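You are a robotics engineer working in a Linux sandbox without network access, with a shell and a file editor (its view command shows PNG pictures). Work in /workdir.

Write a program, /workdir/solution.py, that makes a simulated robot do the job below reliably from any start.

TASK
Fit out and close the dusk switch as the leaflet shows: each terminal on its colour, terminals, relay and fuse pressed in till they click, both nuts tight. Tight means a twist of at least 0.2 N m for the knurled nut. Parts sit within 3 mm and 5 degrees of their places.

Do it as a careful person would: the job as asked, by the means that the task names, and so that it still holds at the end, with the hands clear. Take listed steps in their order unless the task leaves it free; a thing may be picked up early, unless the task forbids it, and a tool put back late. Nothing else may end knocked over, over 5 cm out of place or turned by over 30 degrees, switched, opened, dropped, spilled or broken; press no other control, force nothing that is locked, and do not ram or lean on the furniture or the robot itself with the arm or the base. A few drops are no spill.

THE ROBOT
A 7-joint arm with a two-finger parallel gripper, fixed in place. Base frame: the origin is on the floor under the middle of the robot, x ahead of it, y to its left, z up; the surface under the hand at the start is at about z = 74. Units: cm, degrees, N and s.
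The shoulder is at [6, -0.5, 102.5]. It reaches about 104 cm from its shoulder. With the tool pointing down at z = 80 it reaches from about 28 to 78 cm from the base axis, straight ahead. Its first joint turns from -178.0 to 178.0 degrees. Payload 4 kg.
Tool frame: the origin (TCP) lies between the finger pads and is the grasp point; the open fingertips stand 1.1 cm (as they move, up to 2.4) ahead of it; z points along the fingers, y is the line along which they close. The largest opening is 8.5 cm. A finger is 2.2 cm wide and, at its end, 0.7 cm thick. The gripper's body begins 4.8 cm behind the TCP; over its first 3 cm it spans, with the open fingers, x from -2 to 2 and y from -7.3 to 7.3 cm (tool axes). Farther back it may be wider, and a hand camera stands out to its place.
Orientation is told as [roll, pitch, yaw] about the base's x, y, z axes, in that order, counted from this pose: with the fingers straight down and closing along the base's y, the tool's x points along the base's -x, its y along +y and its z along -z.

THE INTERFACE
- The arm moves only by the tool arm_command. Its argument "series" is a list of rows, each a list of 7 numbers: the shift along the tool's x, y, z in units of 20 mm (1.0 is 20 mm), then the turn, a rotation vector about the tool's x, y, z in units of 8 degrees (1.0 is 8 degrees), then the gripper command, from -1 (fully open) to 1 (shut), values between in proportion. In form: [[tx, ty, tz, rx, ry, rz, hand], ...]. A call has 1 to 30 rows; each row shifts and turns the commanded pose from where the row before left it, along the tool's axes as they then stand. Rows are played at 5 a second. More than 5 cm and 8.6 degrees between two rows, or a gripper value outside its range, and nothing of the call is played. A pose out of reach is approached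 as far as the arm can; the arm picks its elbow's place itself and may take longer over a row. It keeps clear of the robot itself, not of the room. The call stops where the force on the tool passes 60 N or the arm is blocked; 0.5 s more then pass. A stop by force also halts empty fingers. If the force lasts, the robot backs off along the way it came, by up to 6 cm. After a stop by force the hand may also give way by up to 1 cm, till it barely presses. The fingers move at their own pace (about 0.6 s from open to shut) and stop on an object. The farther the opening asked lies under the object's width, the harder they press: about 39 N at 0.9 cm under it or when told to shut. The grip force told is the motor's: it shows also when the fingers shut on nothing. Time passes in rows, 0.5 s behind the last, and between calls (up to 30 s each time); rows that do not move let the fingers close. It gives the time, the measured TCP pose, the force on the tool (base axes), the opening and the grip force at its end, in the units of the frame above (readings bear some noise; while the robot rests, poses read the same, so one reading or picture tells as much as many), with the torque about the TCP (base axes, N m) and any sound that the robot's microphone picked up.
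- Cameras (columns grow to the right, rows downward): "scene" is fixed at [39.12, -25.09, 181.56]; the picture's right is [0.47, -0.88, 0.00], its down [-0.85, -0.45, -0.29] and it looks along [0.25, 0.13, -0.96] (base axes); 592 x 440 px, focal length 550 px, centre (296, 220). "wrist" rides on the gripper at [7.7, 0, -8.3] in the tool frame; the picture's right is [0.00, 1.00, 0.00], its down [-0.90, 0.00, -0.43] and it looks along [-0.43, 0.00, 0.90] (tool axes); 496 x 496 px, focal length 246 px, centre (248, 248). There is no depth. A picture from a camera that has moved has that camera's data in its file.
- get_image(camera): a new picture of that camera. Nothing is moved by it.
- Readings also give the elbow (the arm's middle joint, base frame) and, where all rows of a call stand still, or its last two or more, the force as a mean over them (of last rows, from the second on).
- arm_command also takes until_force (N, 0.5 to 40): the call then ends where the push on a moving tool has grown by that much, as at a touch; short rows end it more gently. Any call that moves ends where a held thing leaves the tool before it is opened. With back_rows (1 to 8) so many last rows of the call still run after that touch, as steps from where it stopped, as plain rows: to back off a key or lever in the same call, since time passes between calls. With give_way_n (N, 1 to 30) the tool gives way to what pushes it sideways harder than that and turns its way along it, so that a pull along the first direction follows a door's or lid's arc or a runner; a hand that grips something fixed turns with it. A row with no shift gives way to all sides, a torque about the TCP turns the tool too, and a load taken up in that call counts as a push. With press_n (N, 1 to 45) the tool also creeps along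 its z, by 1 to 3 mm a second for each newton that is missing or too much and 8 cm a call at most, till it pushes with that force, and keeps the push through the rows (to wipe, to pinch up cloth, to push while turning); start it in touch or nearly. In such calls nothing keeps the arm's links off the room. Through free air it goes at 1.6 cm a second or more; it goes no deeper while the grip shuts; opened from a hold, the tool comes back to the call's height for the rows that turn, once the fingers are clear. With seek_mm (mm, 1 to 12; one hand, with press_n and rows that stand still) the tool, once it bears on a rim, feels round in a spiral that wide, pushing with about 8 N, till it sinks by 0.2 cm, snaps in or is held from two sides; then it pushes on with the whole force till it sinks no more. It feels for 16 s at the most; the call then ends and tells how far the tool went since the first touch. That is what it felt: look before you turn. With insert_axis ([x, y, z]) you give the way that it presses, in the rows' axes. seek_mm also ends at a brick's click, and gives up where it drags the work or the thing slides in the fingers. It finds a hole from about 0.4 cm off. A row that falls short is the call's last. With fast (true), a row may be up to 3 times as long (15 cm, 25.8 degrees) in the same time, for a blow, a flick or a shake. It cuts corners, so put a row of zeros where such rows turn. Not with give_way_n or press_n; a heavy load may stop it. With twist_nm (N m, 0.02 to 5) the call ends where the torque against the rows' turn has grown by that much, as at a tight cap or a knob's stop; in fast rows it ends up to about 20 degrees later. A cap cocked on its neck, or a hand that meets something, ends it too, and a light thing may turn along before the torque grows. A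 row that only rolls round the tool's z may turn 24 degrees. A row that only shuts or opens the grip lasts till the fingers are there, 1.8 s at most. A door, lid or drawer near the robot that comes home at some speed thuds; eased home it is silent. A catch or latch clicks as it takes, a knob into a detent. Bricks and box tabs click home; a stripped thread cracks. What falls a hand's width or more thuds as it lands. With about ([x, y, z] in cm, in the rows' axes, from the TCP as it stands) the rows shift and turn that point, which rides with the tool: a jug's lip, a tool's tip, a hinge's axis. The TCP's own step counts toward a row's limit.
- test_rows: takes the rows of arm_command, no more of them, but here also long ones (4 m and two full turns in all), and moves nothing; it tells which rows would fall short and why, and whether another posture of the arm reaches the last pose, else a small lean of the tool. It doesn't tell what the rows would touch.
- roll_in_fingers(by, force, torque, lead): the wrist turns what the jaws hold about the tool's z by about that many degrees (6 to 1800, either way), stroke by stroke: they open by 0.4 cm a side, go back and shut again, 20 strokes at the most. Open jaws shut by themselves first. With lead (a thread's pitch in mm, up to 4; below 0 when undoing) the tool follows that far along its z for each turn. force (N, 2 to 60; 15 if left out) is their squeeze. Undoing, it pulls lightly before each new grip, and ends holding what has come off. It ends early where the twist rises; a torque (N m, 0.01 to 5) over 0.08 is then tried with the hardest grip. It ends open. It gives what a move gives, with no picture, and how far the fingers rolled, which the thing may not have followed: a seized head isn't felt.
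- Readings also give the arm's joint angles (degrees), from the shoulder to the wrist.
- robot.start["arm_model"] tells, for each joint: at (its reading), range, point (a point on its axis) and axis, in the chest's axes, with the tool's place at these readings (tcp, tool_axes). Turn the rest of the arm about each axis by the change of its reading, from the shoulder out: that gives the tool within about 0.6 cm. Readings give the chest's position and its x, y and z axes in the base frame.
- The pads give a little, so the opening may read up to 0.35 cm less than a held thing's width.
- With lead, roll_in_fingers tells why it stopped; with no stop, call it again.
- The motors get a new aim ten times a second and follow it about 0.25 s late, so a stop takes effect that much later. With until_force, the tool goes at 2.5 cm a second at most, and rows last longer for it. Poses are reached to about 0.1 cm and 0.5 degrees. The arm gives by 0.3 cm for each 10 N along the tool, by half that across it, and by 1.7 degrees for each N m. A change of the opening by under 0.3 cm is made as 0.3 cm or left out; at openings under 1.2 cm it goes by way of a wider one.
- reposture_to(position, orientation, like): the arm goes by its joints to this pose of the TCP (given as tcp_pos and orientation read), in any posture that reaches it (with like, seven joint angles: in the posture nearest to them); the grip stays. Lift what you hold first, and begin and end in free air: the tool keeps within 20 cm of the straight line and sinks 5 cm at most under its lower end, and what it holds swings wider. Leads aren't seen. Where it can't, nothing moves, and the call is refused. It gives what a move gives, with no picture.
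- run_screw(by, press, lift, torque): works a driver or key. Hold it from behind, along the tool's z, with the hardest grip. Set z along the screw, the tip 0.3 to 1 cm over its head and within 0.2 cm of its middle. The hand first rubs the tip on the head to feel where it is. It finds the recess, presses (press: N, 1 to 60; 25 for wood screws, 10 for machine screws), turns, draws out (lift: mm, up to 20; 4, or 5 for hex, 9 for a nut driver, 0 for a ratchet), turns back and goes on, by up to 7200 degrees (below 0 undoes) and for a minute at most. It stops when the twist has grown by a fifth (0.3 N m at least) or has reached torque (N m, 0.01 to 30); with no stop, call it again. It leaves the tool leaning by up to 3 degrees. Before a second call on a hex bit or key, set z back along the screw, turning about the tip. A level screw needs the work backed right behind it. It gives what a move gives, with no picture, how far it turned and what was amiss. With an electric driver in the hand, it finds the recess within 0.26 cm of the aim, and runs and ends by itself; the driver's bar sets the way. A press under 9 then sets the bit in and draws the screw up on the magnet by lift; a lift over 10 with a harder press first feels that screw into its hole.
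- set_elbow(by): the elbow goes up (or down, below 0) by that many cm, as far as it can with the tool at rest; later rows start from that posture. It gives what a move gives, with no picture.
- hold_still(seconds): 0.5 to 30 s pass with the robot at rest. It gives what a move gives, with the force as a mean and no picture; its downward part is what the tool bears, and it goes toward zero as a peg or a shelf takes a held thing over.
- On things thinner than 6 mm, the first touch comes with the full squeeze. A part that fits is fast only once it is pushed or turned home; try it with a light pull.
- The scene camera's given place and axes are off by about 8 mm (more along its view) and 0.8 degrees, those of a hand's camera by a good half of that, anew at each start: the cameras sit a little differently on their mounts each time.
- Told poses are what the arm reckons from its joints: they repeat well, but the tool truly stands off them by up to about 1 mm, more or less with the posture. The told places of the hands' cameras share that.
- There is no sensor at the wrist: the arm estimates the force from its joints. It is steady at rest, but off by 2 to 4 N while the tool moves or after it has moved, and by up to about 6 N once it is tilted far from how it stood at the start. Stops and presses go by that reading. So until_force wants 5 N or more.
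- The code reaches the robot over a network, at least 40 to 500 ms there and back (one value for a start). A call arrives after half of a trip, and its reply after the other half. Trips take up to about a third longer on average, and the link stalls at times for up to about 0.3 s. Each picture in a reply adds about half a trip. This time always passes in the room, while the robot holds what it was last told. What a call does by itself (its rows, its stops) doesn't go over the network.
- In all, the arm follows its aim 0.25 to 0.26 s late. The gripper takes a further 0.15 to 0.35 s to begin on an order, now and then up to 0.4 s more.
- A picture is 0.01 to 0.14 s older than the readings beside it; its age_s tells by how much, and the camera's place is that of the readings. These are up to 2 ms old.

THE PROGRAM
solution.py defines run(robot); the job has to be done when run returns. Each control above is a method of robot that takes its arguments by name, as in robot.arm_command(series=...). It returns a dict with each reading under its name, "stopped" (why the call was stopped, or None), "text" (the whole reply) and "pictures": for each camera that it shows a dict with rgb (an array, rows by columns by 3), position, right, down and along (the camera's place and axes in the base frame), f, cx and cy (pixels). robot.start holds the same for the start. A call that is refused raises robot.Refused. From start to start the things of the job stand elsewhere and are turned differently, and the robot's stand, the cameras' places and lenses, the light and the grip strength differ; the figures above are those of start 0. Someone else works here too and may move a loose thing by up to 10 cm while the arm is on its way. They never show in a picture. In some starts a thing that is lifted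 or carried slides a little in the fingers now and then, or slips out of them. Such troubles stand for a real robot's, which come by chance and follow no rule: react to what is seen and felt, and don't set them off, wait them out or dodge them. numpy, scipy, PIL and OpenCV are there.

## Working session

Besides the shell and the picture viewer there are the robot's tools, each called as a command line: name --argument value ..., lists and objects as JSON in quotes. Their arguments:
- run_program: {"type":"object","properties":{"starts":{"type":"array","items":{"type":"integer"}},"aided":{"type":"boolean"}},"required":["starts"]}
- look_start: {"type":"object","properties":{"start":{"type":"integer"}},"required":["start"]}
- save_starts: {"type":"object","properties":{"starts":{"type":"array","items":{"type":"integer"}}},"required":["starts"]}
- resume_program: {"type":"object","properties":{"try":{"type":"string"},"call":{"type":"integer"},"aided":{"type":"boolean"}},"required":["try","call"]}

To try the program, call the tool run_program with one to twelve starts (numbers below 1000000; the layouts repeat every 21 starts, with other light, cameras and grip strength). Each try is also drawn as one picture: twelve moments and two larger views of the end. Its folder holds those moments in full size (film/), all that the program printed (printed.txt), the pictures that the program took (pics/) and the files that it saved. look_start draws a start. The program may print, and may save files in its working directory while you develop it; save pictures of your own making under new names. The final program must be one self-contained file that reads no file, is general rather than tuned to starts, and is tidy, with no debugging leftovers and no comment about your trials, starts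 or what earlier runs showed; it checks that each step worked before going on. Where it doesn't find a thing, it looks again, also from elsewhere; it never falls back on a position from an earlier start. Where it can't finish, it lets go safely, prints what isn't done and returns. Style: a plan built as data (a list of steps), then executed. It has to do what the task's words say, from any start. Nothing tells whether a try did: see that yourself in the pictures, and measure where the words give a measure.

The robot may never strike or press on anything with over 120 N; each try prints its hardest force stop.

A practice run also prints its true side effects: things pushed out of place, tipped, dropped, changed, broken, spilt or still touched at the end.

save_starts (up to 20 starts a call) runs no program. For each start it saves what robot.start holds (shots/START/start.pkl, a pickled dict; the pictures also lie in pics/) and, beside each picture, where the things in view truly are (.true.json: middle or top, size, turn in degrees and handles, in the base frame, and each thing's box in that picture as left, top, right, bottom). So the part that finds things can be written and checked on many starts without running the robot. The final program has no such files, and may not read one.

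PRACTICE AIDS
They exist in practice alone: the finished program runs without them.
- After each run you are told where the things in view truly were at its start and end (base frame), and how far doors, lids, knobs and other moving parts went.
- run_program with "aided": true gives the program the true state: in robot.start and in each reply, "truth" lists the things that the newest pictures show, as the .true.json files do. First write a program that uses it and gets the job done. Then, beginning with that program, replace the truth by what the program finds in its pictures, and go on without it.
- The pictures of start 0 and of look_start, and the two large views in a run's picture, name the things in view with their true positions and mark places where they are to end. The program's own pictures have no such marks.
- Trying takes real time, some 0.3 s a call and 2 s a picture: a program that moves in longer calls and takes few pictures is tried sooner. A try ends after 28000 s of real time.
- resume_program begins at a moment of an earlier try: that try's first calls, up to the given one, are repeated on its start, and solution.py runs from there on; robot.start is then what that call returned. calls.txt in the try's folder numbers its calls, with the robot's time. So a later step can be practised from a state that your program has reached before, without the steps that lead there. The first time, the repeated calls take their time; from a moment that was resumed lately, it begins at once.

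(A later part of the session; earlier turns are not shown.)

```bash
cd /workdir; cat src/h_job.py src/i_run.py; cat dev/x1.py dev/trace.py dev/build.py
```

```text
# ----------------------------------------------------------------------------- handling the parts
NEAR_REACHES, FAR_REACHES = (5, 4, 3, 2, 1.5), (12, 9, 7, 5, 4, 3, 2, 1.5)

# What may have become of a held part: the handicap of each guess, how far the part has slid down between the pads,
# its freedom in the tool's axes (or about the way down, if it has slid) and how far its edges are looked for.
HELD_FITS = ((0, 0, (0.08, 0.03, 0.02, 0.01, 0.04, 0.02), (2, 1.5, 1.5)),
             (0.09, 0.35, (0.015, 0.03, 0.15, 0.01, 0.03, 0.02), NEAR_REACHES),
             (0.12, 0.7, (0.015, 0.03, 0.15, 0.01, 0.03, 0.02), NEAR_REACHES),
             (0.14, 0, (0.3, 0.03, 0.02, 0.01, 0.08, 0.02), NEAR_REACHES),
             (0.3, 0, (0.5, 0.03, 0.5, 0.01, 0.3, 0.02), FAR_REACHES))


class Hand:
    """Picks parts up, carries them under the camera's eye and puts them down."""

    def __init__(self, arm, planner):
        self.arm, self.world, self.planner = arm, arm.world, planner
        self.shoves = 0

    def grasp(self, part, move):
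        """Takes the part by the planned grasp, after a last look from right over it."""
        arm, thing = self.arm, self.world.things[part.name]
        tool = thing.pose @ move.grasp
        self.planner.failed_grips.append(tool)
        arm.travel(shift(3 * Z) @ hover_over(tool), tool)
        arm.grip(move.opening)
        arm.settle(hover_over(tool), 0.2)
        view, others = arm.picture(), self.world.others(part.name)
        if (skin_support(part.kind, thing.pose, [view], part.colour, others) < -0.3
                and edge_support(thing.shape, thing.pose, [view], others) < 0.35):
            raise Trouble(f"the {part.name} isn't where it was")
        freedom = LEVEL if is_level(thing.pose) else FREE
        thing.pose = fit_edges(part.kind.shape, thing.pose, [*thing.views[-3:], view], freedom, (2, 1.5), others)
        tool = thing.pose @ move.grasp
        if not arm.line(shift(0.4 * way_up(tool)) @ tool, until_force=14):
            raise Trouble(f'the hand met something on its way to the {part.name}')
        arm.settle(tool)
        arm.grip(0 if move.pinch else move.width - 1)
        del self.world.things[part.name]
        self.check_hold(part, move)
        held = inv(arm.tool) @ thing.pose
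        if not move.pinch:
            held[1, 3] = inv(move.grasp)[1, 3]
        arm.load = Thing(part.name, part.kind.shape, held)

    def lift(self, part, move):
        arm, tool = self.arm, self.arm.tool
        if part.kind is FUSE_KIND and lean(tool @ arm.load.pose) < 60 and self.world.ground(tool[:3, 3]) > TABLE:
            self.work_loose(part, move, self.world.things['electrics board'], (12, -12, 12, -12, 0))
        elif move.pinch and part.kind not in (LID_KIND, NUT_KIND) and self.world.over_case(tool[:3, 3]):
            self.work_loose(part, move, self.world.things['case'], ())
        arm.line(shift(6 * way_up(tool)) @ tool, 1.2)
        self.check_hold(part, move)
        self.planner.failed_grips.clear()
        if not move.pinch:
            self.sight(part, move)

    def work_loose(self, part, move, host, angles):
        """Lifts a part a little and rocks it for as long as its host, whose walls can pinch it, hangs on it."""
        arm = self.arm
        gripped, foot = arm.tool, arm.tool @ arm.load.pose @ shift(0, 0, part.kind.shape.low[2] + 0.5)
        lifted = shift(1.6 * way_up(gripped))
        arm.line(lifted @ gripped, 0.4)
        for _ in range(5 if angles else 1):
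            support, T = best_fit(host.shape, [host.pose], [arm.picture()], blockers=self.world.others(host.name))
            if support > 0.45:
                self.world.move(host.name, T)
                return
            for angle in angles:
                arm.line(lifted @ foot @ turn(X, angle) @ inv(foot) @ gripped)
        arm.line(gripped, 0.4, until_force=8)
        self.let_go(part, move)
        raise Trouble(f'the {part.name} is stuck to the {host.name}')

    def check_hold(self, part, move):
        least = self.arm.asked + 0.4 if move.pinch else move.width - 0.45
        if not least < self.arm.opening < move.width + 0.25:
            raise Trouble(f"the {part.name} isn't held as it should be")

    def check_room(self, part, move):
        """Makes sure that the part hasn't slid or turned in the fingers so far that they would strike at its goal."""
        tool = move.goal @ inv(self.arm.load.pose)
        if self.world.clearance(hand_shape(round(self.arm.opening, 1)), tool, [part.name]) < -0.25:
            raise Trouble(f'the {part.name} has shifted too far in the fingers')

    def sight(self, part, move, host=None):
        """Measures how the part sits in the hand and, in the same picture, where the host of its goal stands."""
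        arm, shape = self.arm, part.kind.shape
        view, tool = arm.picture(), arm.tool
        up = way_up(tool)
        upright = np.c_[np.cross(tool[:3, 1], up), tool[:3, 1], up]
        fits = [fit_edges(shape, shift(-slide * up) @ tool @ arm.load.pose, [view], freedom, reaches,
                          axes=upright if slide else tool[:3, :3]) for _, slide, freedom, reaches in HELD_FITS]
        traced = np.array([edges_traced(shape, T, view) for T in fits])
        T = fits[np.argmax(traced / max(traced.max(), 1) - [guess[0] for guess in HELD_FITS])]
        arm.load.pose = inv(tool) @ T
        if host:
            host = self.world.things[host]
            blockers = [Thing(part.name, shape, T), *self.world.others(host.name)]
            fits = [fit_edges(host.shape, host.pose, [view], (0.3, 0.3, 0.03, 0, 0, 0.02), reaches, blockers)
                    for reaches in (NEAR_REACHES, FAR_REACHES)]
            support, T = max(((edge_support(host.shape, T, [view], blockers), T) for T in fits), key=itemgetter(0))
            if support < 0.45:
                raise Trouble(f"the {host.name} isn't where it was")
            move.goal = T @ inv(host.pose) @ move.goal
            self.world.move(host.name, T)

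    def carry(self, move, height):
        tool = move.goal @ inv(self.arm.load.pose)
        self.arm.travel(shift((height + 5.5) * Z) @ tool, tool)

    def align(self, part, move, host, height):
        """Brings the part to that height over its goal, which goes with its host; gives the tool's pose at the goal."""
        arm = self.arm
        for rise in (1, 0, 0, 0):
            self.check_hold(part, move)
            self.check_room(part, move)
            arm.settle(shift((height + rise) * Z) @ move.goal @ inv(arm.load.pose), 0.1 if rise else 0.03, 1.2)
            self.sight(part, move, host)
            off = gap(arm.tool @ arm.load.pose, shift((height + rise) * Z) @ move.goal)
            if np.less(off, (0.06, 1) if host else (0.3, 3)).all() and not (rise and host):
                break
        self.check_room(part, move)
        tool = move.goal @ inv(arm.load.pose)
        arm.settle(shift(height * Z) @ tool, 0.03, 1.2)
        return tool

    def height_over(self, goal):
        """How far the held part is above its goal."""
        return (self.arm.tool @ self.arm.load.pose - goal)[2, 3]

    def insert(self, part, move, host):
        """Carries the part to its goal on the host and lets it enter there, feeling for the opening if need be."""
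        arm, entry = self.arm, part.kind.entry

        def has_entered():
            return arm.clicked or self.height_over(move.goal) < entry - 0.35

        self.carry(move, entry + 0.4)
        self.sight(part, move, host)
        for _ in range(3):
            arm.heard = ''
            arm.line(self.align(part, move, host, entry + 0.4), 0.15, until_force=8)
            if not has_entered():
                arm.rest(2, press_n=12, seek_mm=3, insert_axis=(-Z @ arm.tool[:3, :3]).tolist())
            if move.final and self.height_over(move.goal) < entry - 0.15:
                arm.push((14, 20), has_entered)
            self.check_hold(part, move)
            if has_entered():
                return
            arm.rise(1.5)
        raise Trouble(f"the {part.name} doesn't enter its place")

    def let_go(self, part, move):
        arm = self.arm
        self.world.put(part.name, part.kind.shape, arm.tool @ arm.load.pose)
        arm.grip(move.release)
        arm.load = None
        arm.line(hover_over(arm.tool), 1.0)

    def set_down(self, part, move):
        """Puts the part down on the table, or the fuse into the board's slot."""
        arm = self.arm
        self.planner.used_spots.append(move.goal[:3, 3])
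        if move.pinch:
            self.carry(move, 0)
            tool = move.goal @ inv(arm.load.pose)
            arm.settle(shift(1.5 * Z) @ tool, 0.2)
            arm.line(shift(-0.1 * Z) @ tool, 0.15, until_force=7)
        elif part.kind is FUSE_KIND and lean(move.goal) < 1:
            self.insert(part, move, 'electrics board')
        else:
            self.carry(move, 0.8)
            arm.line(shift(-0.1 * Z) @ self.align(part, move, None, 0.8), 0.15, until_force=7)
        self.let_go(part, move)

    def press(self, part, seat, forces, is_home):
        """Presses on the top of a part that stands in its seat, with the shut fingers."""
        arm = self.arm
        top = seat @ shift(0, 0, part.kind.shape.high[2])
        tools = [top @ turn(Z, yaw) @ DOWN @ shift(0, 0, -fingertip(0)) for yaw in range(0, 360, 90)]
        tool = min(tools, key=lambda T: arm.kinematics.effort(T) - 10 * arm.clearance(T, 0, [part.name], 0.6))
        arm.travel(shift(6 * Z) @ tool, tool)
        arm.grip(0)
        arm.settle(shift(1.4 * Z) @ tool)
        arm.line(shift(-0.4 * Z) @ tool, 0.2, until_force=8)
        arm.push(forces, is_home)
        arm.rise(6)
        arm.grip(4)

    def shove(self, part, opening, start, end):
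        """Shifts a part with a fingertip, so that it comes to lie another way; tells about where."""
        arm = self.arm
        self.shoves += 1
        arm.travel(shift(3 * Z) @ hover_over(start), start)
        arm.grip(opening)
        arm.settle(hover_over(start))
        arm.line(start, 0.25, until_force=9)
        arm.line(end @ inv(start) @ arm.tool, 0.2, until_force=8)
        arm.line(shift(3 * Z) @ hover_over(arm.tool), 1.0)
        arm.grip(4)
        return (self.world.things.pop(part.name).pose + (end - start) / 2)[:3, 3]

    def recover(self):
        """After a trouble: frees the hand, putting down what it still holds, and rises clear of everything."""
        arm = self.arm
        if arm.load and arm.opening < arm.asked + 0.4:
            arm.load = None
        if not arm.load and arm.clearance(arm.tool) < 0.5:
            arm.grip(max(arm.opening, arm.asked) + 0.6)
        arm.rise(max(0, TABLE + 14 - arm.tool[2, 3]))
        if arm.load:
            part = PARTS[arm.load.name]
            self.set_down(part, self.planner.aside(part, arm.tool @ arm.load.pose, inv(arm.load.pose), arm.opening))
        arm.grip(4)
        if arm.clearance(arm.tool) < 0.6:
            arm.rise(10)
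            arm.go_home()
# ----------------------------------------------------------------------------- the plan and its execution
ATTEMPTS = 16
MOST_BUMPS = 3
MOST_SHOVES = 30
THREAD_PITCH = 1.0
TIGHT = 0.35


@dataclass
class Step:
    """Brings a part to its seat, a pose in the case's frame, and makes it fast there by a method of Job."""
    part: Part
    seat: np.ndarray
    fasten: object


class Job:
    """Carries out the steps, each of which checks its own result."""

    def __init__(self, robot):
        self.world = World()
        self.arm = Arm(robot, self.world)
        self.scout = Scout(self.arm)
        self.planner = Planner(self.arm)
        self.hand = Hand(self.arm, self.planner)

    def place_of(self, step):
        return self.world.things['case'].pose @ step.seat

    def has_entered(self, step):
        """Whether the part, as last seen, sticks in its seat, be it only part of the way."""
        T = self.world.things[step.part.name].pose
        height = np.clip((T - self.place_of(step))[2, 3], 0, step.part.kind.entry - 0.2)
        return step.part.kind.same(T, shift(height * Z) @ self.place_of(step), 0.35, 14)

    def bring(self, step):
        """Regrasps the part till it can be brought to its seat, and lets it enter there; gives that last move."""
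        part = step.part
        for _ in range(8):
            if part.name not in self.world.things or not self.scout.inspect(part):
                raise Trouble(f"the {part.name} isn't where it was")
            seats = [self.place_of(step) @ twin for twin in part.kind.twins]
            if self.has_entered(step):
                move = self.planner.regrip(part, seats)
                self.hand.grasp(part, move)
                return move
            move = self.planner.next_move(part, seats)
            if not move:
                self.scout.identify(part.colour, self.hand.shove(part, *self.planner.stroke(part)))
                continue
            self.hand.grasp(part, move)
            self.hand.lift(part, move)
            if move.final:
                self.hand.insert(part, move, 'case')
                return move
            self.hand.set_down(part, move)
        raise Trouble(f"the {part.name} can't be turned upright")

    def click_in(self, step, move):
        arm = self.arm
        arm.push((14, 20, 25, 30), lambda: arm.clicked)
        self.hand.let_go(step.part, move)
        if not arm.clicked:
            self.hand.press(step.part, move.goal, (16, 26, 34, 40, 45, 45, 45), lambda: arm.clicked)
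        if not arm.clicked:
            raise Trouble(f"the {step.part.name} didn't click")

    def slide_in(self, step, move):
        self.arm.push((10, 16, 24), lambda: self.hand.height_over(move.goal) < 0.12)
        self.hand.let_go(step.part, move)
        self.check_seat(step)

    def screw_on(self, step, move):
        """Runs the nut down till the torque is reached twice in a row."""
        arm, stops = self.arm, 0
        for _ in range(8):
            if stops < 2:
                arm.call('roll_in_fingers', by=1800, force=15, torque=TIGHT, lead=THREAD_PITCH)
                stops = stops + 1 if 'rose to the torque' in str(arm.reading['stopped']) else 0
        self.hand.let_go(step.part, move)
        self.check_seat(step)
        if stops < 2:
            raise Trouble(f"the {step.part.name} didn't get tight")

    def check_seat(self, step):
        part = step.part
        if not self.scout.inspect(part) or not part.kind.same(self.world.things[part.name].pose, self.place_of(step), 0.25, 8):
            raise Trouble(f"the {part.name} isn't in its place")

    def do(self, step):
        step.fasten(self, step, self.bring(step))
        self.world.mark_fitted(step.part, step.seat)
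        self.planner.used_spots.clear()
        self.arm.heard = ''

    def persist(self, action):
        """Tries an action till it works, with a new look round after each trouble; tells whether it worked."""
        for attempt in range(ATTEMPTS):
            try:
                if attempt:
                    self.hand.recover()
                    self.scout.survey()
                action()
                return True
            except Trouble as trouble:
                print(f'Trouble: {trouble}')
                if self.arm.bumps > MOST_BUMPS or self.hand.shoves > MOST_SHOVES:
                    break
        return False

    def withdraw(self):
        for action in (self.hand.recover, self.arm.go_home):
            with contextlib.suppress(Trouble):
                action()


def make_plan(bays):
    """The leaflet's steps; the middle terminal goes first, as the fingers wouldn't fit between the other two."""
    terminals = sorted(bays.items(), key=lambda bay: abs(bay[1] - BAYS_X[1]))
    return [
        *(Step(PARTS[f'{colour} terminal'], shift(x, 0, 3.1), Job.click_in) for colour, x in terminals),
        Step(PARTS['relay'], shift(*RELAY_XY, 4.18), Job.click_in),
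        Step(PARTS['fuse'], shift(*FUSE_XY, 3.88), Job.click_in),
        Step(PARTS['first grommet'], shift(NOTCH_X, 0, 2.98), Job.slide_in),
        Step(PARTS['second grommet'], shift(-NOTCH_X, 0, 2.98), Job.slide_in),
        Step(PARTS['lid'], shift(0, 0, WALL_TOP), Job.slide_in),
        Step(PARTS['first nut'], shift(0, STUD_Y, 7.75), Job.screw_on),
        Step(PARTS['second nut'], shift(0, -STUD_Y, 7.75), Job.screw_on),
    ]


def run(robot):
    job = Job(robot)
    job.arm.go_home()
    if job.persist(job.scout.survey):
        for step in make_plan(job.scout.bays):
            if not (job.persist(functools.partial(job.do, step)) and job.persist(job.scout.record_case)):
                break
    job.withdraw()
    undone = [name for name in PARTS if name not in job.world.fitted]
    print('Not fitted: ' + ', '.join(undone) if undone else 'The dusk switch is fitted out and closed.')
DROPS=False; PARTS_GONE=set()
def vd(v): return {k:(x.astype('u1') if k=='rgb' else x) for k,x in vars(v).items() if k not in('tints','camera','novelty')}
def dump(scout,tag,**k):
    a=scout.arm; pickle.dump(dict(k,world={n:t.pose for n,t in scout.world.things.items()},fitted=dict(scout.world.fitted),seat=a.camera.seat,grey=a.camera.grey,truth=a.robot.truth,missing=[p.name for p in scout.world.missing()]),open(f'{tag}_{a.robot.n:04d}.pkl','wb'))
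def run_(robot):
    job=make(robot,STATE); a=job.arm; sp=a.robot
    def loud(on): return lambda self,*x,**k:setattr(sp,'verbose',on)
    def after_align(self,r,b,part,move,host,h): sp.verbose=bool(host); sp.ref=r[:3,3]; sp.verbose and print('  goal tool',r[:3,3])
    wrap(Hand,'align',after_align,loud(False)); wrap(Hand,'let_go',loud(False)); wrap(Hand,'recover',None,loud(False))
    wrap(Hand,'press',loud(False),loud(True))
    def ch(self,part,move):
        if not -.15<a.opening-move.width<.15: print('  hold',a.opening,move.width,a.reading['finger_force'])
    wrap(Hand,'check_hold',None,ch)
    wrap(Job,'screw_on',None,loud(True))
    wrap(Job,'do',lambda self,r,b,step:save(job,step.part.name))
    if DROPS: arm_drops(job)
    if STATE: job.scout.view_case()
    if not STATE:
        a.go_home(); job.persist(job.scout.survey); print(job.scout.bays,[p.name for p in job.scout.world.missing()]); save(job,'survey')
    for step in make_plan(job.scout.bays):
        if (not ONLY or step.part.name.split()[-1] in ONLY) and step.part.name not in job.scout.world.fitted and not (job.persist(functools.partial(job.do,step)) and job.persist(job.scout.view_case)):
            print('GAVE UP',step.part.name)
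            break
            with contextlib.suppress(Trouble): job.hand.recover(); job.scout.view_case()
            PARTS_GONE.add(step.part.name); job.world.things.pop(step.part.name,None)
    job.withdraw(); builtins.print('fitted',len(job.scout.world.fitted),'calls',sp.n,'clock',a.reading['clock'],'cpu',time.process_time())
def run(robot):
    try: run_(robot)
    except Exception as e: print(traceback.format_exc()); builtins.print('CRASH',repr(e))
    builtins.print(' | '.join(EVENTS)[:600])
# dev tracing
import pickle,time,base64,zlib
np.set_printoptions(precision=2,suppress=True,linewidth=200)
import builtins,traceback
LOG=open('log.txt','w',buffering=1); EVENTS=[]
def print(*a):
    builtins.print(*a,file=LOG)
    if str(a[0]).startswith(('Trouble','GAVE')): EVENTS.append(' '.join(map(str,a)).replace('Trouble: ','').replace('the ','').split(';')[0][:60])
KNOWN={'stops so far','hardest press of base, trunk or arm so far','clock','tcp_pos','orientation','wrist_force','mean force','moment','gripper_width','finger_force','joint angles','elbow',"joints allow a turn about the tool's z of",'chest position','chest axes'}
class Spy:
    def __init__(s,robot,n=0):
        s.r=robot; s.n=n; s.start=robot.start; s.Refused=robot.Refused; s.verbose=False; s.truth=None
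    def __getattr__(s,k):
        def f(**a):
            try: r=getattr(s.r,k)(**a)
            except s.Refused as e:
                print(' REFUSED',k,e,'from',np.round(s.last['joint angles']),np.round(s.last['tcp_pos']),'to',np.round(a.get('like',0)),np.round(a.get('position',0))); raise
            s.n+=1
            if 'tcp_pos' in r: s.last=r
            if r.get('truth'): s.truth=r['truth']
            odd=[l for l in r['text'].split('\n') if l.strip() and l.split(':')[0] not in KNOWN]
            if (s.verbose or odd) and k!='get_image':
                print(f" #{s.n} {k[:4]}",{q:v for q,v in a.items() if q not in('series','like','position','orientation','insert_axis')} or '',np.array(r['tcp_pos']),'F',np.round(r['wrist_force']),'w',r['gripper_width'],' / '.join(odd).split('; the commanded')[0][:200] if len(odd)==1 else ' / '.join(o[:170] for o in odd))
            return r
        return f
def overlay(view,items,centre,s=3,half=70):
    c=view.pixels(np.array(centre,float)); A=np.array([[s,0,(half-c[0])*s],[0,s,(half-c[1])*s]])
    im=cv2.warpAffine(np.clip(view.rgb*(0.7+0.3*view.free[...,None]),0,255).astype('u1'),A,(int(2*half*s),int(2*half*s)),flags=cv2.INTER_CUBIC)
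    for (sh,T),col in zip(items,[(255,0,255),(0,255,255)]):
        for u in view.pixels(apply(T,sh.seen_from(apply(inv(T),view.eye))[0]))@A[:,:2].T+A[:,2]: cv2.circle(im,tuple(np.round(np.clip(u,-1e4,1e4)).astype(int)),1,col,-1)
    return im
def true_near(spy,p,word):
    c=[x for x in spy.truth or [] if word in x['name']]
    x=min(c,key=lambda x:np.linalg.norm(p-x['centre']),default=None)
    return f"true{np.array(x['centre'])-p} tilt{x['tilt']}" if x else ''
def wrap(cls,name,after=None,before=None):
    f=getattr(cls,name)
    def g(self,*a,**k):
        b=before(self,*a,**k) if before else None
        r=f(self,*a,**k)
        if after: after(self,r,b,*a,**k)
        return r
    setattr(cls,name,g)
def keep_view(self,r,b): self.last=r
wrap(Arm,'picture',keep_view)
def after_sight(self,r,b,part,move,host=None):
    a=self.arm; T=a.tool@a.load.pose; sp=a.robot; v=a.last
    d=a.load.pose@inv(b[0]); m=f"#{sp.n} sight {part.name} d{(a.load.pose-b[0])[:3,3]} ry{np.degrees(Rotation.from_matrix(d[:3,:3]).as_rotvec()[1]):.1f} e{edge_support(part.kind.shape,T,[v]):.2f} {true_near(sp,apply(T,part.kind.shape.middle),part.name.split()[-1])}/{lean(T):.0f}"
    it=[(part.kind.shape,T)]
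    if host:
        h=self.world.things[host]; it.append((h.shape,h.pose)); m+=f" host d{(h.pose-b[1])[:3,3]} {heading(h.pose[:3,0])-heading(b[1][:3,0]):.1f} e{edge_support(h.shape,h.pose,[v],[Thing('',part.kind.shape,T),*self.world.others(host)]):.2f}"
    print(m); cv2.imwrite(f'ov_{sp.n:04d}.png',overlay(v,it,T[:3,3],*((3,70) if part.name!='lid' else (1.2,175)))[...,::-1])
    pickle.dump(dict(told=v.told,seat=v.camera.seat,grey=v.camera.grey,rgb=v.rgb.astype('u1'),tool=v.tool,opening=a.opening,f=v.f,centre=v.centre,before=b[0],after=a.load.pose,part=part.name,host=host,world={k:t.pose for k,t in self.world.things.items()},truth=sp.truth),open(f'sight_{sp.n:04d}.pkl','wb'))
wrap(Hand,'sight',after_sight,lambda self,part,move,host=None:(self.arm.load.pose.copy(),self.world.things[host].pose.copy() if host else None))
def after_plan(self,m,b,part,seats):
    T=self.world.things[part.name].pose
    if not m: print('plan none: drag',part.name); EVENTS.append('drag'); return
    print(f"plan {part.name} at{T[:3,3]} lean{lean(T):.0f} w{m.width:.1f}/{m.opening:.1f}/{m.release:.1f} tilt {lean(T@m.grasp@DOWN):.0f}>{lean(m.goal@m.grasp@DOWN):.0f} goal{m.goal[:3,3]} lean{lean(m.goal):.0f}",'FINAL'*m.final+'PINCH'*m.pinch,'%.0fs'%(time.process_time()-b))
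wrap(Planner,'next_move',after_plan,lambda *a:time.process_time())
def save(job,tag):
    a=job.arm; n=a.robot.n
    pickle.dump(dict(n=n,world={k:t.pose for k,t in job.world.things.items()},seat=a.camera.seat,grey=a.camera.grey,asked=a.asked,load=a.load and (a.load.name,a.load.pose),fitted=job.scout.world.fitted,bays=job.scout.bays,start={k:v for k,v in job.first.items() if k not in('pictures','truth','text')}),open(f'state_{n}.pkl','wb'))
    print(f'== {tag} #{n} clock {a.reading["clock"]:.0f} cpu {time.process_time():.0f}')
ALL={'case':CASE,'leaflet':LEAFLET,**BOARDS,**{k:p.kind.shape for k,p in PARTS.items()}}
def make(robot,state=None):
    spy=Spy(robot)
    if state:
        st=pickle.loads(zlib.decompress(base64.b64decode(state))); spy.start=st['start']; spy.n=st['n']
    job=Job(spy); job.first=spy.start
    if state:
        a=job.arm; a.reading=robot.start if 'tcp_pos' in robot.start else a.reading
        for k,T in st['world'].items(): job.world.put(k,ALL[k],T)
        job.world.middle=st['world']['case'][:3,3]
        a.camera.seat,a.camera.grey,a.asked=st['seat'],st['grey'],st['asked']; job.scout.world.fitted,job.scout.bays=dict(st['fitted']),st['bays']
        if st['load']: a.load=Thing(st['load'][0],ALL[st['load'][0]],st['load'][1])
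    return job

def after_inspect(self,r,b,part):
    t=self.world.things.get(part.name); sp=self.arm.robot
    if t is None: print(f'#{sp.n} inspect {part.name} GONE from {b[:3,3]}'); return
    c=self.world.things['case'].pose; loc=(inv(c)@t.pose)[:3,3]
    m=refit(part.kind,part.colour,t.pose,t.views,self.world,[part.name],(0,)*6)[0]
    print(f"#{sp.n} inspect {part.name} m{m:.2f}/{len(t.views)} d{(t.pose-b)[:3,3]} lean{lean(t.pose):.1f}",f'incase{loc} yaw{heading((inv(c)@t.pose)[:3,0]):.1f}' if np.abs(loc[:2]).max()<8 else '',true_near(sp,apply(t.pose,part.kind.shape.middle),part.name.split()[-1]))
    cv2.imwrite(f'in_{sp.n:04d}.png',np.hstack([overlay(v,[(t.shape,t.pose)],t.pose[:3,3],*((2.5,45) if part.name!='lid' else (1,150))) for v in t.views[:4]])[...,::-1])
wrap(Scout,'inspect',after_inspect,lambda self,part:self.world.things[part.name].pose.copy())

def before_still(self,name,views):
    if name=='closing board':
        c=self.world.things['case']; s,T=best_fit(CASE,[c.pose],views,blockers=self.world.others('case')); print(f'#{self.arm.robot.n} round: case support {s:.2f}',np.round(gap(T,c.pose),2),'missing',[p.name for p in self.world.missing()] if len(self.world.missing())<8 else 'all')
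wrap(Scout,'track',None,before_still)
def after_ident(self,r,b,colour,spot,views=()):
    sp=self.arm.robot; new=[k for k in self.world.things if k not in b]
    print(f'#{sp.n} identify {colour} {spot}',*[f"{k} lean{lean(self.world.things[k].pose):.0f} {true_near(sp,apply(self.world.things[k].pose,PARTS[k].kind.shape.middle),k.split()[-1])}" for k in new] or ['no'])
wrap(Scout,'identify',after_ident,lambda self,*a,**k:set(self.world.things))
import glob,sys,base64,zlib
def source(extra=()):
    return '\n\n'.join(open(f).read() for f in sorted(glob.glob('/workdir/src/*.py'))+list(extra))
if __name__=='__main__':
    st=[a for a in sys.argv[1:] if a.endswith('.pkl')]; ex=[a for a in sys.argv[1:] if a.endswith('.py')]
    s=source(ex)
    if ex: s+='\nSTATE=%r\n'%(base64.b64encode(zlib.compress(open(st[0],'rb').read())).decode() if st else None)
    if ex: s+='ONLY=%r\n'%[a for a in sys.argv[1:] if '.' not in a]
    open('/workdir/solution.py','w').write(s)
```

```bash
cd /workdir; cat src/f_scout.py; grep -n "record_case\|view_case" dev/*.py | head -20
```

```text
# ----------------------------------------------------------------------------- looking around
LEVEL_ROLLS = (-20, 0, 20, 160, 180, 200)
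CLOSE_SIDES = ((180, 30), (65, 30), (295, 30), (0, 30), (125, 45), (235, 45), (180, 5))
CASE_SIDES = ((180, 30, 300), (90, 22, 40), (0, 10, 130), (270, 22, 220))
BOARDS = {'electrics board': ELECTRICS_BOARD, 'closing board': CLOSING_BOARD}


class Scout:
    """Finds the things of the job with the hand camera and keeps the world up to date."""

    def __init__(self, arm):
        self.arm, self.world = arm, arm.world
        self.bays = {}
        self.record = None

    def pictures(self, *looks):
        views = [view for view in (self.arm.look(*look) for look in looks) if view]
        if not views:
            raise Trouble('the arm has no free way to a view')
        return views

    def assembly(self):
        """The shape of the case with what has been fitted to it."""
        shapes = [(CASE, np.zeros(3)), *((PARTS[name].kind.shape, seat[:3, 3]) for name, seat in self.world.fitted.items())]
        return Shape(np.concatenate([shape.solids + np.r_[place, 0, 0, 0, 0] for shape, place in shapes]),
                     [shape.edges + place for shape, place in shapes], spacing=CASE.spacing)

    def track(self, name, views):
        """Whether the pictures show a large thing about where it was; a small shift is followed."""
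        thing = self.world.things.get(name)
        if not thing:
            return False
        support, T = best_fit(thing.shape, [thing.pose], views, blockers=self.world.others(name))
        if support < 0.4 or np.greater(gap(T, thing.pose), (1, 4)).any():
            return False
        if np.greater(gap(T, thing.pose), (0.2, 1)).any():
            self.world.move(name, T)
        return True

    def follow_case(self, views):
        """Measures the case in the pictures of a part that is in it, so that both share the same errors."""
        shape, loose = self.assembly(), self.world.loose()
        T = fit_edges(shape, self.world.things['case'].pose, views, LEVEL, (6, 4, 3, 2, 1.5), loose)
        if edge_support(shape, T, views, loose) > 0.5:
            self.world.move('case', T)

    def find_case(self):
        """Finds the leaflet and the case from afar, then measures the case from close by."""
        for y in (-12, 10, -34):
            views = self.pictures(((66, y, TABLE), 180, 28, 46, LEVEL_ROLLS), ((78, y, TABLE), 180, 42, 46, LEVEL_ROLLS))
            if not self.bays:
                self.arm.camera.balance(views[:1], GRID_POINTS[20:130:3, ::3].reshape(-1, 3) + TABLE * Z)
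            support, T = find_leaflet(views)
            if support > 0.4:
                self.world.put('leaflet', LEAFLET, T)
            pale = top_view(views[:1], 'pale', TABLE + 1.5, self.world.others(*PARTS, *BOARDS))
            guesses = [flat_pose(x, y, TABLE, yaw + quarter) for x, y, yaw in find_rectangles(pale, (17, 13.6))
                       for quarter in (0, 90, 180, 270)]
            support, T = best_fit(self.assembly(), guesses, views[:1], blockers=self.world.loose())
            if support > 0.35 and self.measure_case(T):
                return
        raise Trouble("the case wasn't found")

    def view_case(self):
        """Pictures of the case from four sides."""
        middle = self.world.things['case'].pose[:3, 3] + 2 * Z
        return self.pictures(*((middle, bearing, slant, 22, (roll - 20, roll, roll + 20)) for bearing, slant, roll in CASE_SIDES))

    def record_case(self, views=None):
        """Keeps pictures of the case as it is now, to tell later what has fallen into it."""
        self.record = Thing('case', CASE, self.world.things['case'].pose, views or self.view_case())

    def measure_case(self, T):
        """Fits the case and the camera's seat to pictures from four sides, and reads the bays' colours."""
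        earlier = dict(self.world.things), self.world.middle, self.arm.camera.seat
        guesses = [T @ half for half in HALF_TURNS]
        if self.bays:
            guesses = [min(guesses, key=lambda guess: gap(guess, self.world.things['case'].pose)[1])]
        self.world.put('case', CASE, guesses[0])
        self.world.middle = T[:3, 3]
        views, shape, loose = self.view_case(), self.assembly(), self.world.loose()
        T = fit_from_all_sides(shape, guesses, views, loose, calibrate=not self.bays)
        if len(views) < 3 or min(edge_support(shape, T, [view], loose) for view in views) < 0.42:
            self.world.things, self.world.middle, self.arm.camera.seat = earlier
            return False
        self.world.move('case', T)
        if not self.bays:
            self.record_case(views)
            bare_table = T[:3, 3] + np.array(list(itertools.product((-16, -14, -12, 12, 14, 16), range(-7, 8), [0])))
            self.arm.camera.balance(views, bare_table, self.world.others())
            self.bays = max((dict(zip(order, BAYS_X)) for order in itertools.permutations(('yellow', 'black', 'red'))),
                            key=lambda bays: sum(self.mark_support(colour, x, views) for colour, x in bays.items()))
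        return True

    def mark_support(self, colour, x, views):
        """How much of a colour the floor shows on both sides of a bay."""
        case = self.world.things['case']
        points = apply(case.pose, [(x + dx, y, FLOOR + 0.05) for dx in (-0.3, 0, 0.3) for y in (-2.5, -2.2, 2.2, 2.5)])
        return sum(sample(view.tint(colour), view.pixels(points)[None])[0] @ in_sight(view, points, [case]) for view in views)

    def lid_sightings(self, views):
        """Fits of the lid: lying flat, by its pale top; then anyhow, by its dark collar, also on the case."""
        pale = top_view(views, 'pale', TABLE + 3.4, self.world.others(*PARTS, *BOARDS))
        for x, y, yaw in find_rectangles(pale, (14, 9)):
            yield best_fit(LID, [flat_pose(x, y, TABLE + z, yaw) for z in (0, BOARD_TOP)], views, (3, 3, 0.5, 0.02, 0.02, 0.5))
        yield fit_lid(find_blobs(views, 'black', self.world, range(2, 9), ())[:8], views)
        views = self.pictures(*((self.world.middle + 4 * Z, bearing, slant, 30) for bearing, slant, _ in CASE_SIDES))
        collars = find_blobs(views, 'black', self.world, range(4, 11), ())
        yield fit_lid([spot for spot in collars if np.linalg.norm(spot - self.world.middle) < 17][:8], views)

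    def find_lid(self, views):
        self.world.things.pop('lid', None)
        for support, T in self.lid_sightings(views):
            if support > 0.45 and self.world.at_work(T[:3, 3]) and abs(self.world.clearance(LID, T, BOARDS)) < 2.5:
                self.world.put('lid', LID, T)
                if self.inspect(PARTS['lid']):
                    return True
        return False

    def find_boards(self, views):
        places = find_rectangles(top_view(views, 'board', TABLE + BOARD_TOP, self.world.others(*PARTS, *BOARDS)), (22, 28), 4)
        for name in BOARDS:
            if not self.track(name, views):
                self.world.things.pop(name, None)
        for name, shape in BOARDS.items():
            if name not in self.world.things:
                taken = [self.world.things[other].pose[:2, 3] for other in BOARDS if other in self.world.things]
                guesses = [flat_pose(x, y, TABLE, yaw + half) for x, y, yaw in places for half in (0, 180)
                           if all(np.linalg.norm(other - (x, y)) > 20 for other in taken)]
                support, T = best_fit(shape, guesses, views, blockers=self.world.others())
                if support > 0.45:
                    self.world.put(name, shape, T)

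    def close_ups(self, spot, distance=17):
        """Pictures of a spot from one side after another."""
        for bearing, slant in CLOSE_SIDES:
            view = self.arm.look(spot, heading(spot) + bearing, slant, distance)
            if view and in_sight(view, spot[None] + 1.2 * unit(view.eye - spot), self.world.others(*PARTS))[0]:
                yield view

    def inspect(self, part):
        """Measures a part anew from close by; it is struck from the world if it isn't near its last place."""
        guess, kind, views = self.world.things[part.name].pose, part.kind, []
        middle = apply(guess, kind.body[:3])
        for view in self.close_ups(middle, 14 + 2 * kind.body[3:6].max()):
            views.append(view)
            if len(views) >= 2:
                found = refit(kind, part.colour, guess, views, self.world, [part.name])
                merit, T = prefer_level(kind, part.colour, found, views, self.world, [part.name])
                if merit > (0.72 if kind is LID_KIND or self.world.over_case(middle) else 0.85) and kind.same(T, guess, 1, 15):
                    if kind is not LID_KIND:
                        T = best_way_round(kind, part.colour, T, views, self.world, [part.name])
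                    self.world.put(part.name, kind.shape, T, views)
                    if self.world.over_case(middle):
                        self.follow_case(views)
                    return True
            if len(views) >= 3:
                break
        del self.world.things[part.name]
        return part.name != 'lid' and self.identify(part.colour, middle, views) and part.name in self.world.things

    def identify(self, colour, spot, views=()):
        """Looks which missing part of that colour lies at a spot, and puts it into the world."""
        wanted = {part.kind: part for part in reversed(self.world.missing()) if part.colour == colour}
        views, more = list(views), self.close_ups(spot)
        merit = 0
        while view := next(more, None):
            views.append(view)
            if len(views) >= 3:
                (merit, T, lead), kind = max(((locate(kind, colour, spot, views, self.world), kind) for kind in wanted),
                                             key=lambda found: found[0][0])
                if merit < 0.6 or (merit > 0.85 and lead > 0.06) or len(views) >= 6:
                    break
        if merit < 0.78 or any(np.linalg.norm(thing.pose[:3, 3] - T[:3, 3]) < 1 for thing in self.world.others()):
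            return False
        self.world.put(wanted[kind].name, kind.shape, T, views)
        return True

    def seems_gone(self, part, views):
        """Whether the pictures that show a small part's place show nothing of its colour there."""
        points = apply(self.world.things[part.name].pose, part.kind.skin[0] * 0.7)
        shown = [sample(view.tint(part.colour), view.pixels(points)[None]).mean() for view in views
                 if in_sight(view, points[::20], self.world.others(part.name)).all()]
        return bool(shown) and max(shown) < -0.4

    def search_rounds(self):
        """Looks at the table: on both sides of the case first, then at its front, from other sides and farther off."""
        centre = self.world.things['case'].pose[:3, 3]
        front = np.r_[40, centre[1:]]
        yield [(centre + y * Y + 2 * X, bearing, 14, 36, rolls) for y in (25, -25)
               for bearing, rolls in ((200, (80, 90, 100)), (160, (260, 270, 280)))]
        yield [(centre + 25 * Y, 130, 25, 30), *((front + y * Y, 0, 10, 30) for y in (28, 0, -28)), (centre - 25 * Y, 230, 25, 30)]
        yield [(centre + (x, y, 0), 180 + 2 * y, 20, 30) for x in (-18, 12) for y in (40, 14, -14, -40)]

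    def clues(self, views, levels, blockers):
        """Colours of missing parts with spots where they show, for as long as such parts are missing."""
        for colour in dict.fromkeys(part.colour for part in self.world.missing() if part.name != 'lid'):
            for spot in find_blobs(views, colour, self.world, levels, blockers)[:6]:
                if (any(part.colour == colour for part in self.world.missing())
                        and all(np.linalg.norm(thing.pose[:3, 3] - spot) > 1.6 for thing in self.world.loose())):
                    yield colour, spot

    def search_case(self):
        """Looks for missing parts in and on the case, by what has changed there since its last pictures."""
        case, views = self.world.things['case'], []
        now = case.pose if np.greater(gap(case.pose, self.record.pose), (0.4, 2)).any() else self.record.pose
        for earlier in self.record.views:
            with contextlib.suppress(NoWay):
                self.arm.travel(now @ inv(self.record.pose) @ earlier.tool)
                views.append(self.arm.picture())
                views[-1].discount(earlier, self.record.pose, now)
        levels = (0.8, 1.6, 7.4) if 'lid' in self.world.fitted else np.arange(0.8, 5.7, 0.8)
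        for colour, spot in self.clues(views, levels, ()):
            if np.linalg.norm(spot - case.pose[:3, 3]) < 14:
                self.identify(colour, spot, views)

    def survey(self):
        """Makes sure that the world knows where everything is; the hand stays high till the lid is found."""
        if not self.bays:
            self.find_case()
        for looks in self.search_rounds():
            views = self.pictures(*looks)
            if not ('lid' in self.world.fitted or self.track('lid', views) or self.find_lid(views)):
                continue
            if not self.track('case', views):
                self.find_case()
            self.find_boards(views)
            for thing in self.world.loose():
                if thing.name != 'lid' and self.seems_gone(PARTS[thing.name], views):
                    self.inspect(PARTS[thing.name])
            tall = [thing for thing in self.world.others() if thing.name in ('case', 'lid', 'leaflet')]
            for colour, spot in self.clues(views, (0.9, 1.7, 2.5), tall):
                self.identify(colour, spot)
            if self.world.missing():
                self.search_case()
            if not self.world.missing() and BOARDS.keys() <= self.world.things.keys():
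                return
dev/e6.py:39:''','''        views = self.view_case()
dev/e6.py:41:'''    def measure_case(self, T):''','''    def view_case(self):
dev/e6.py:85:''','''            if not (job.persist(functools.partial(job.do, step)) and job.persist(job.scout.view_case)):
dev/e6.py:89:'''and not (job.persist(functools.partial(job.do,step)) and job.persist(job.scout.view_case)):
dev/e6.py:92:            with contextlib.suppress(Trouble): job.hand.recover(); job.scout.view_case()
dev/e6.py:96:    if STATE: job.scout.view_case()
dev/x1.py:17:    if STATE: job.scout.view_case()
dev/x1.py:21:        if (not ONLY or step.part.name.split()[-1] in ONLY) and step.part.name not in job.scout.world.fitted and not (job.persist(functools.partial(job.do,step)) and job.persist(job.scout.view_case)):
dev/x1.py:24:            with contextlib.suppress(Trouble): job.hand.recover(); job.scout.view_case()
```

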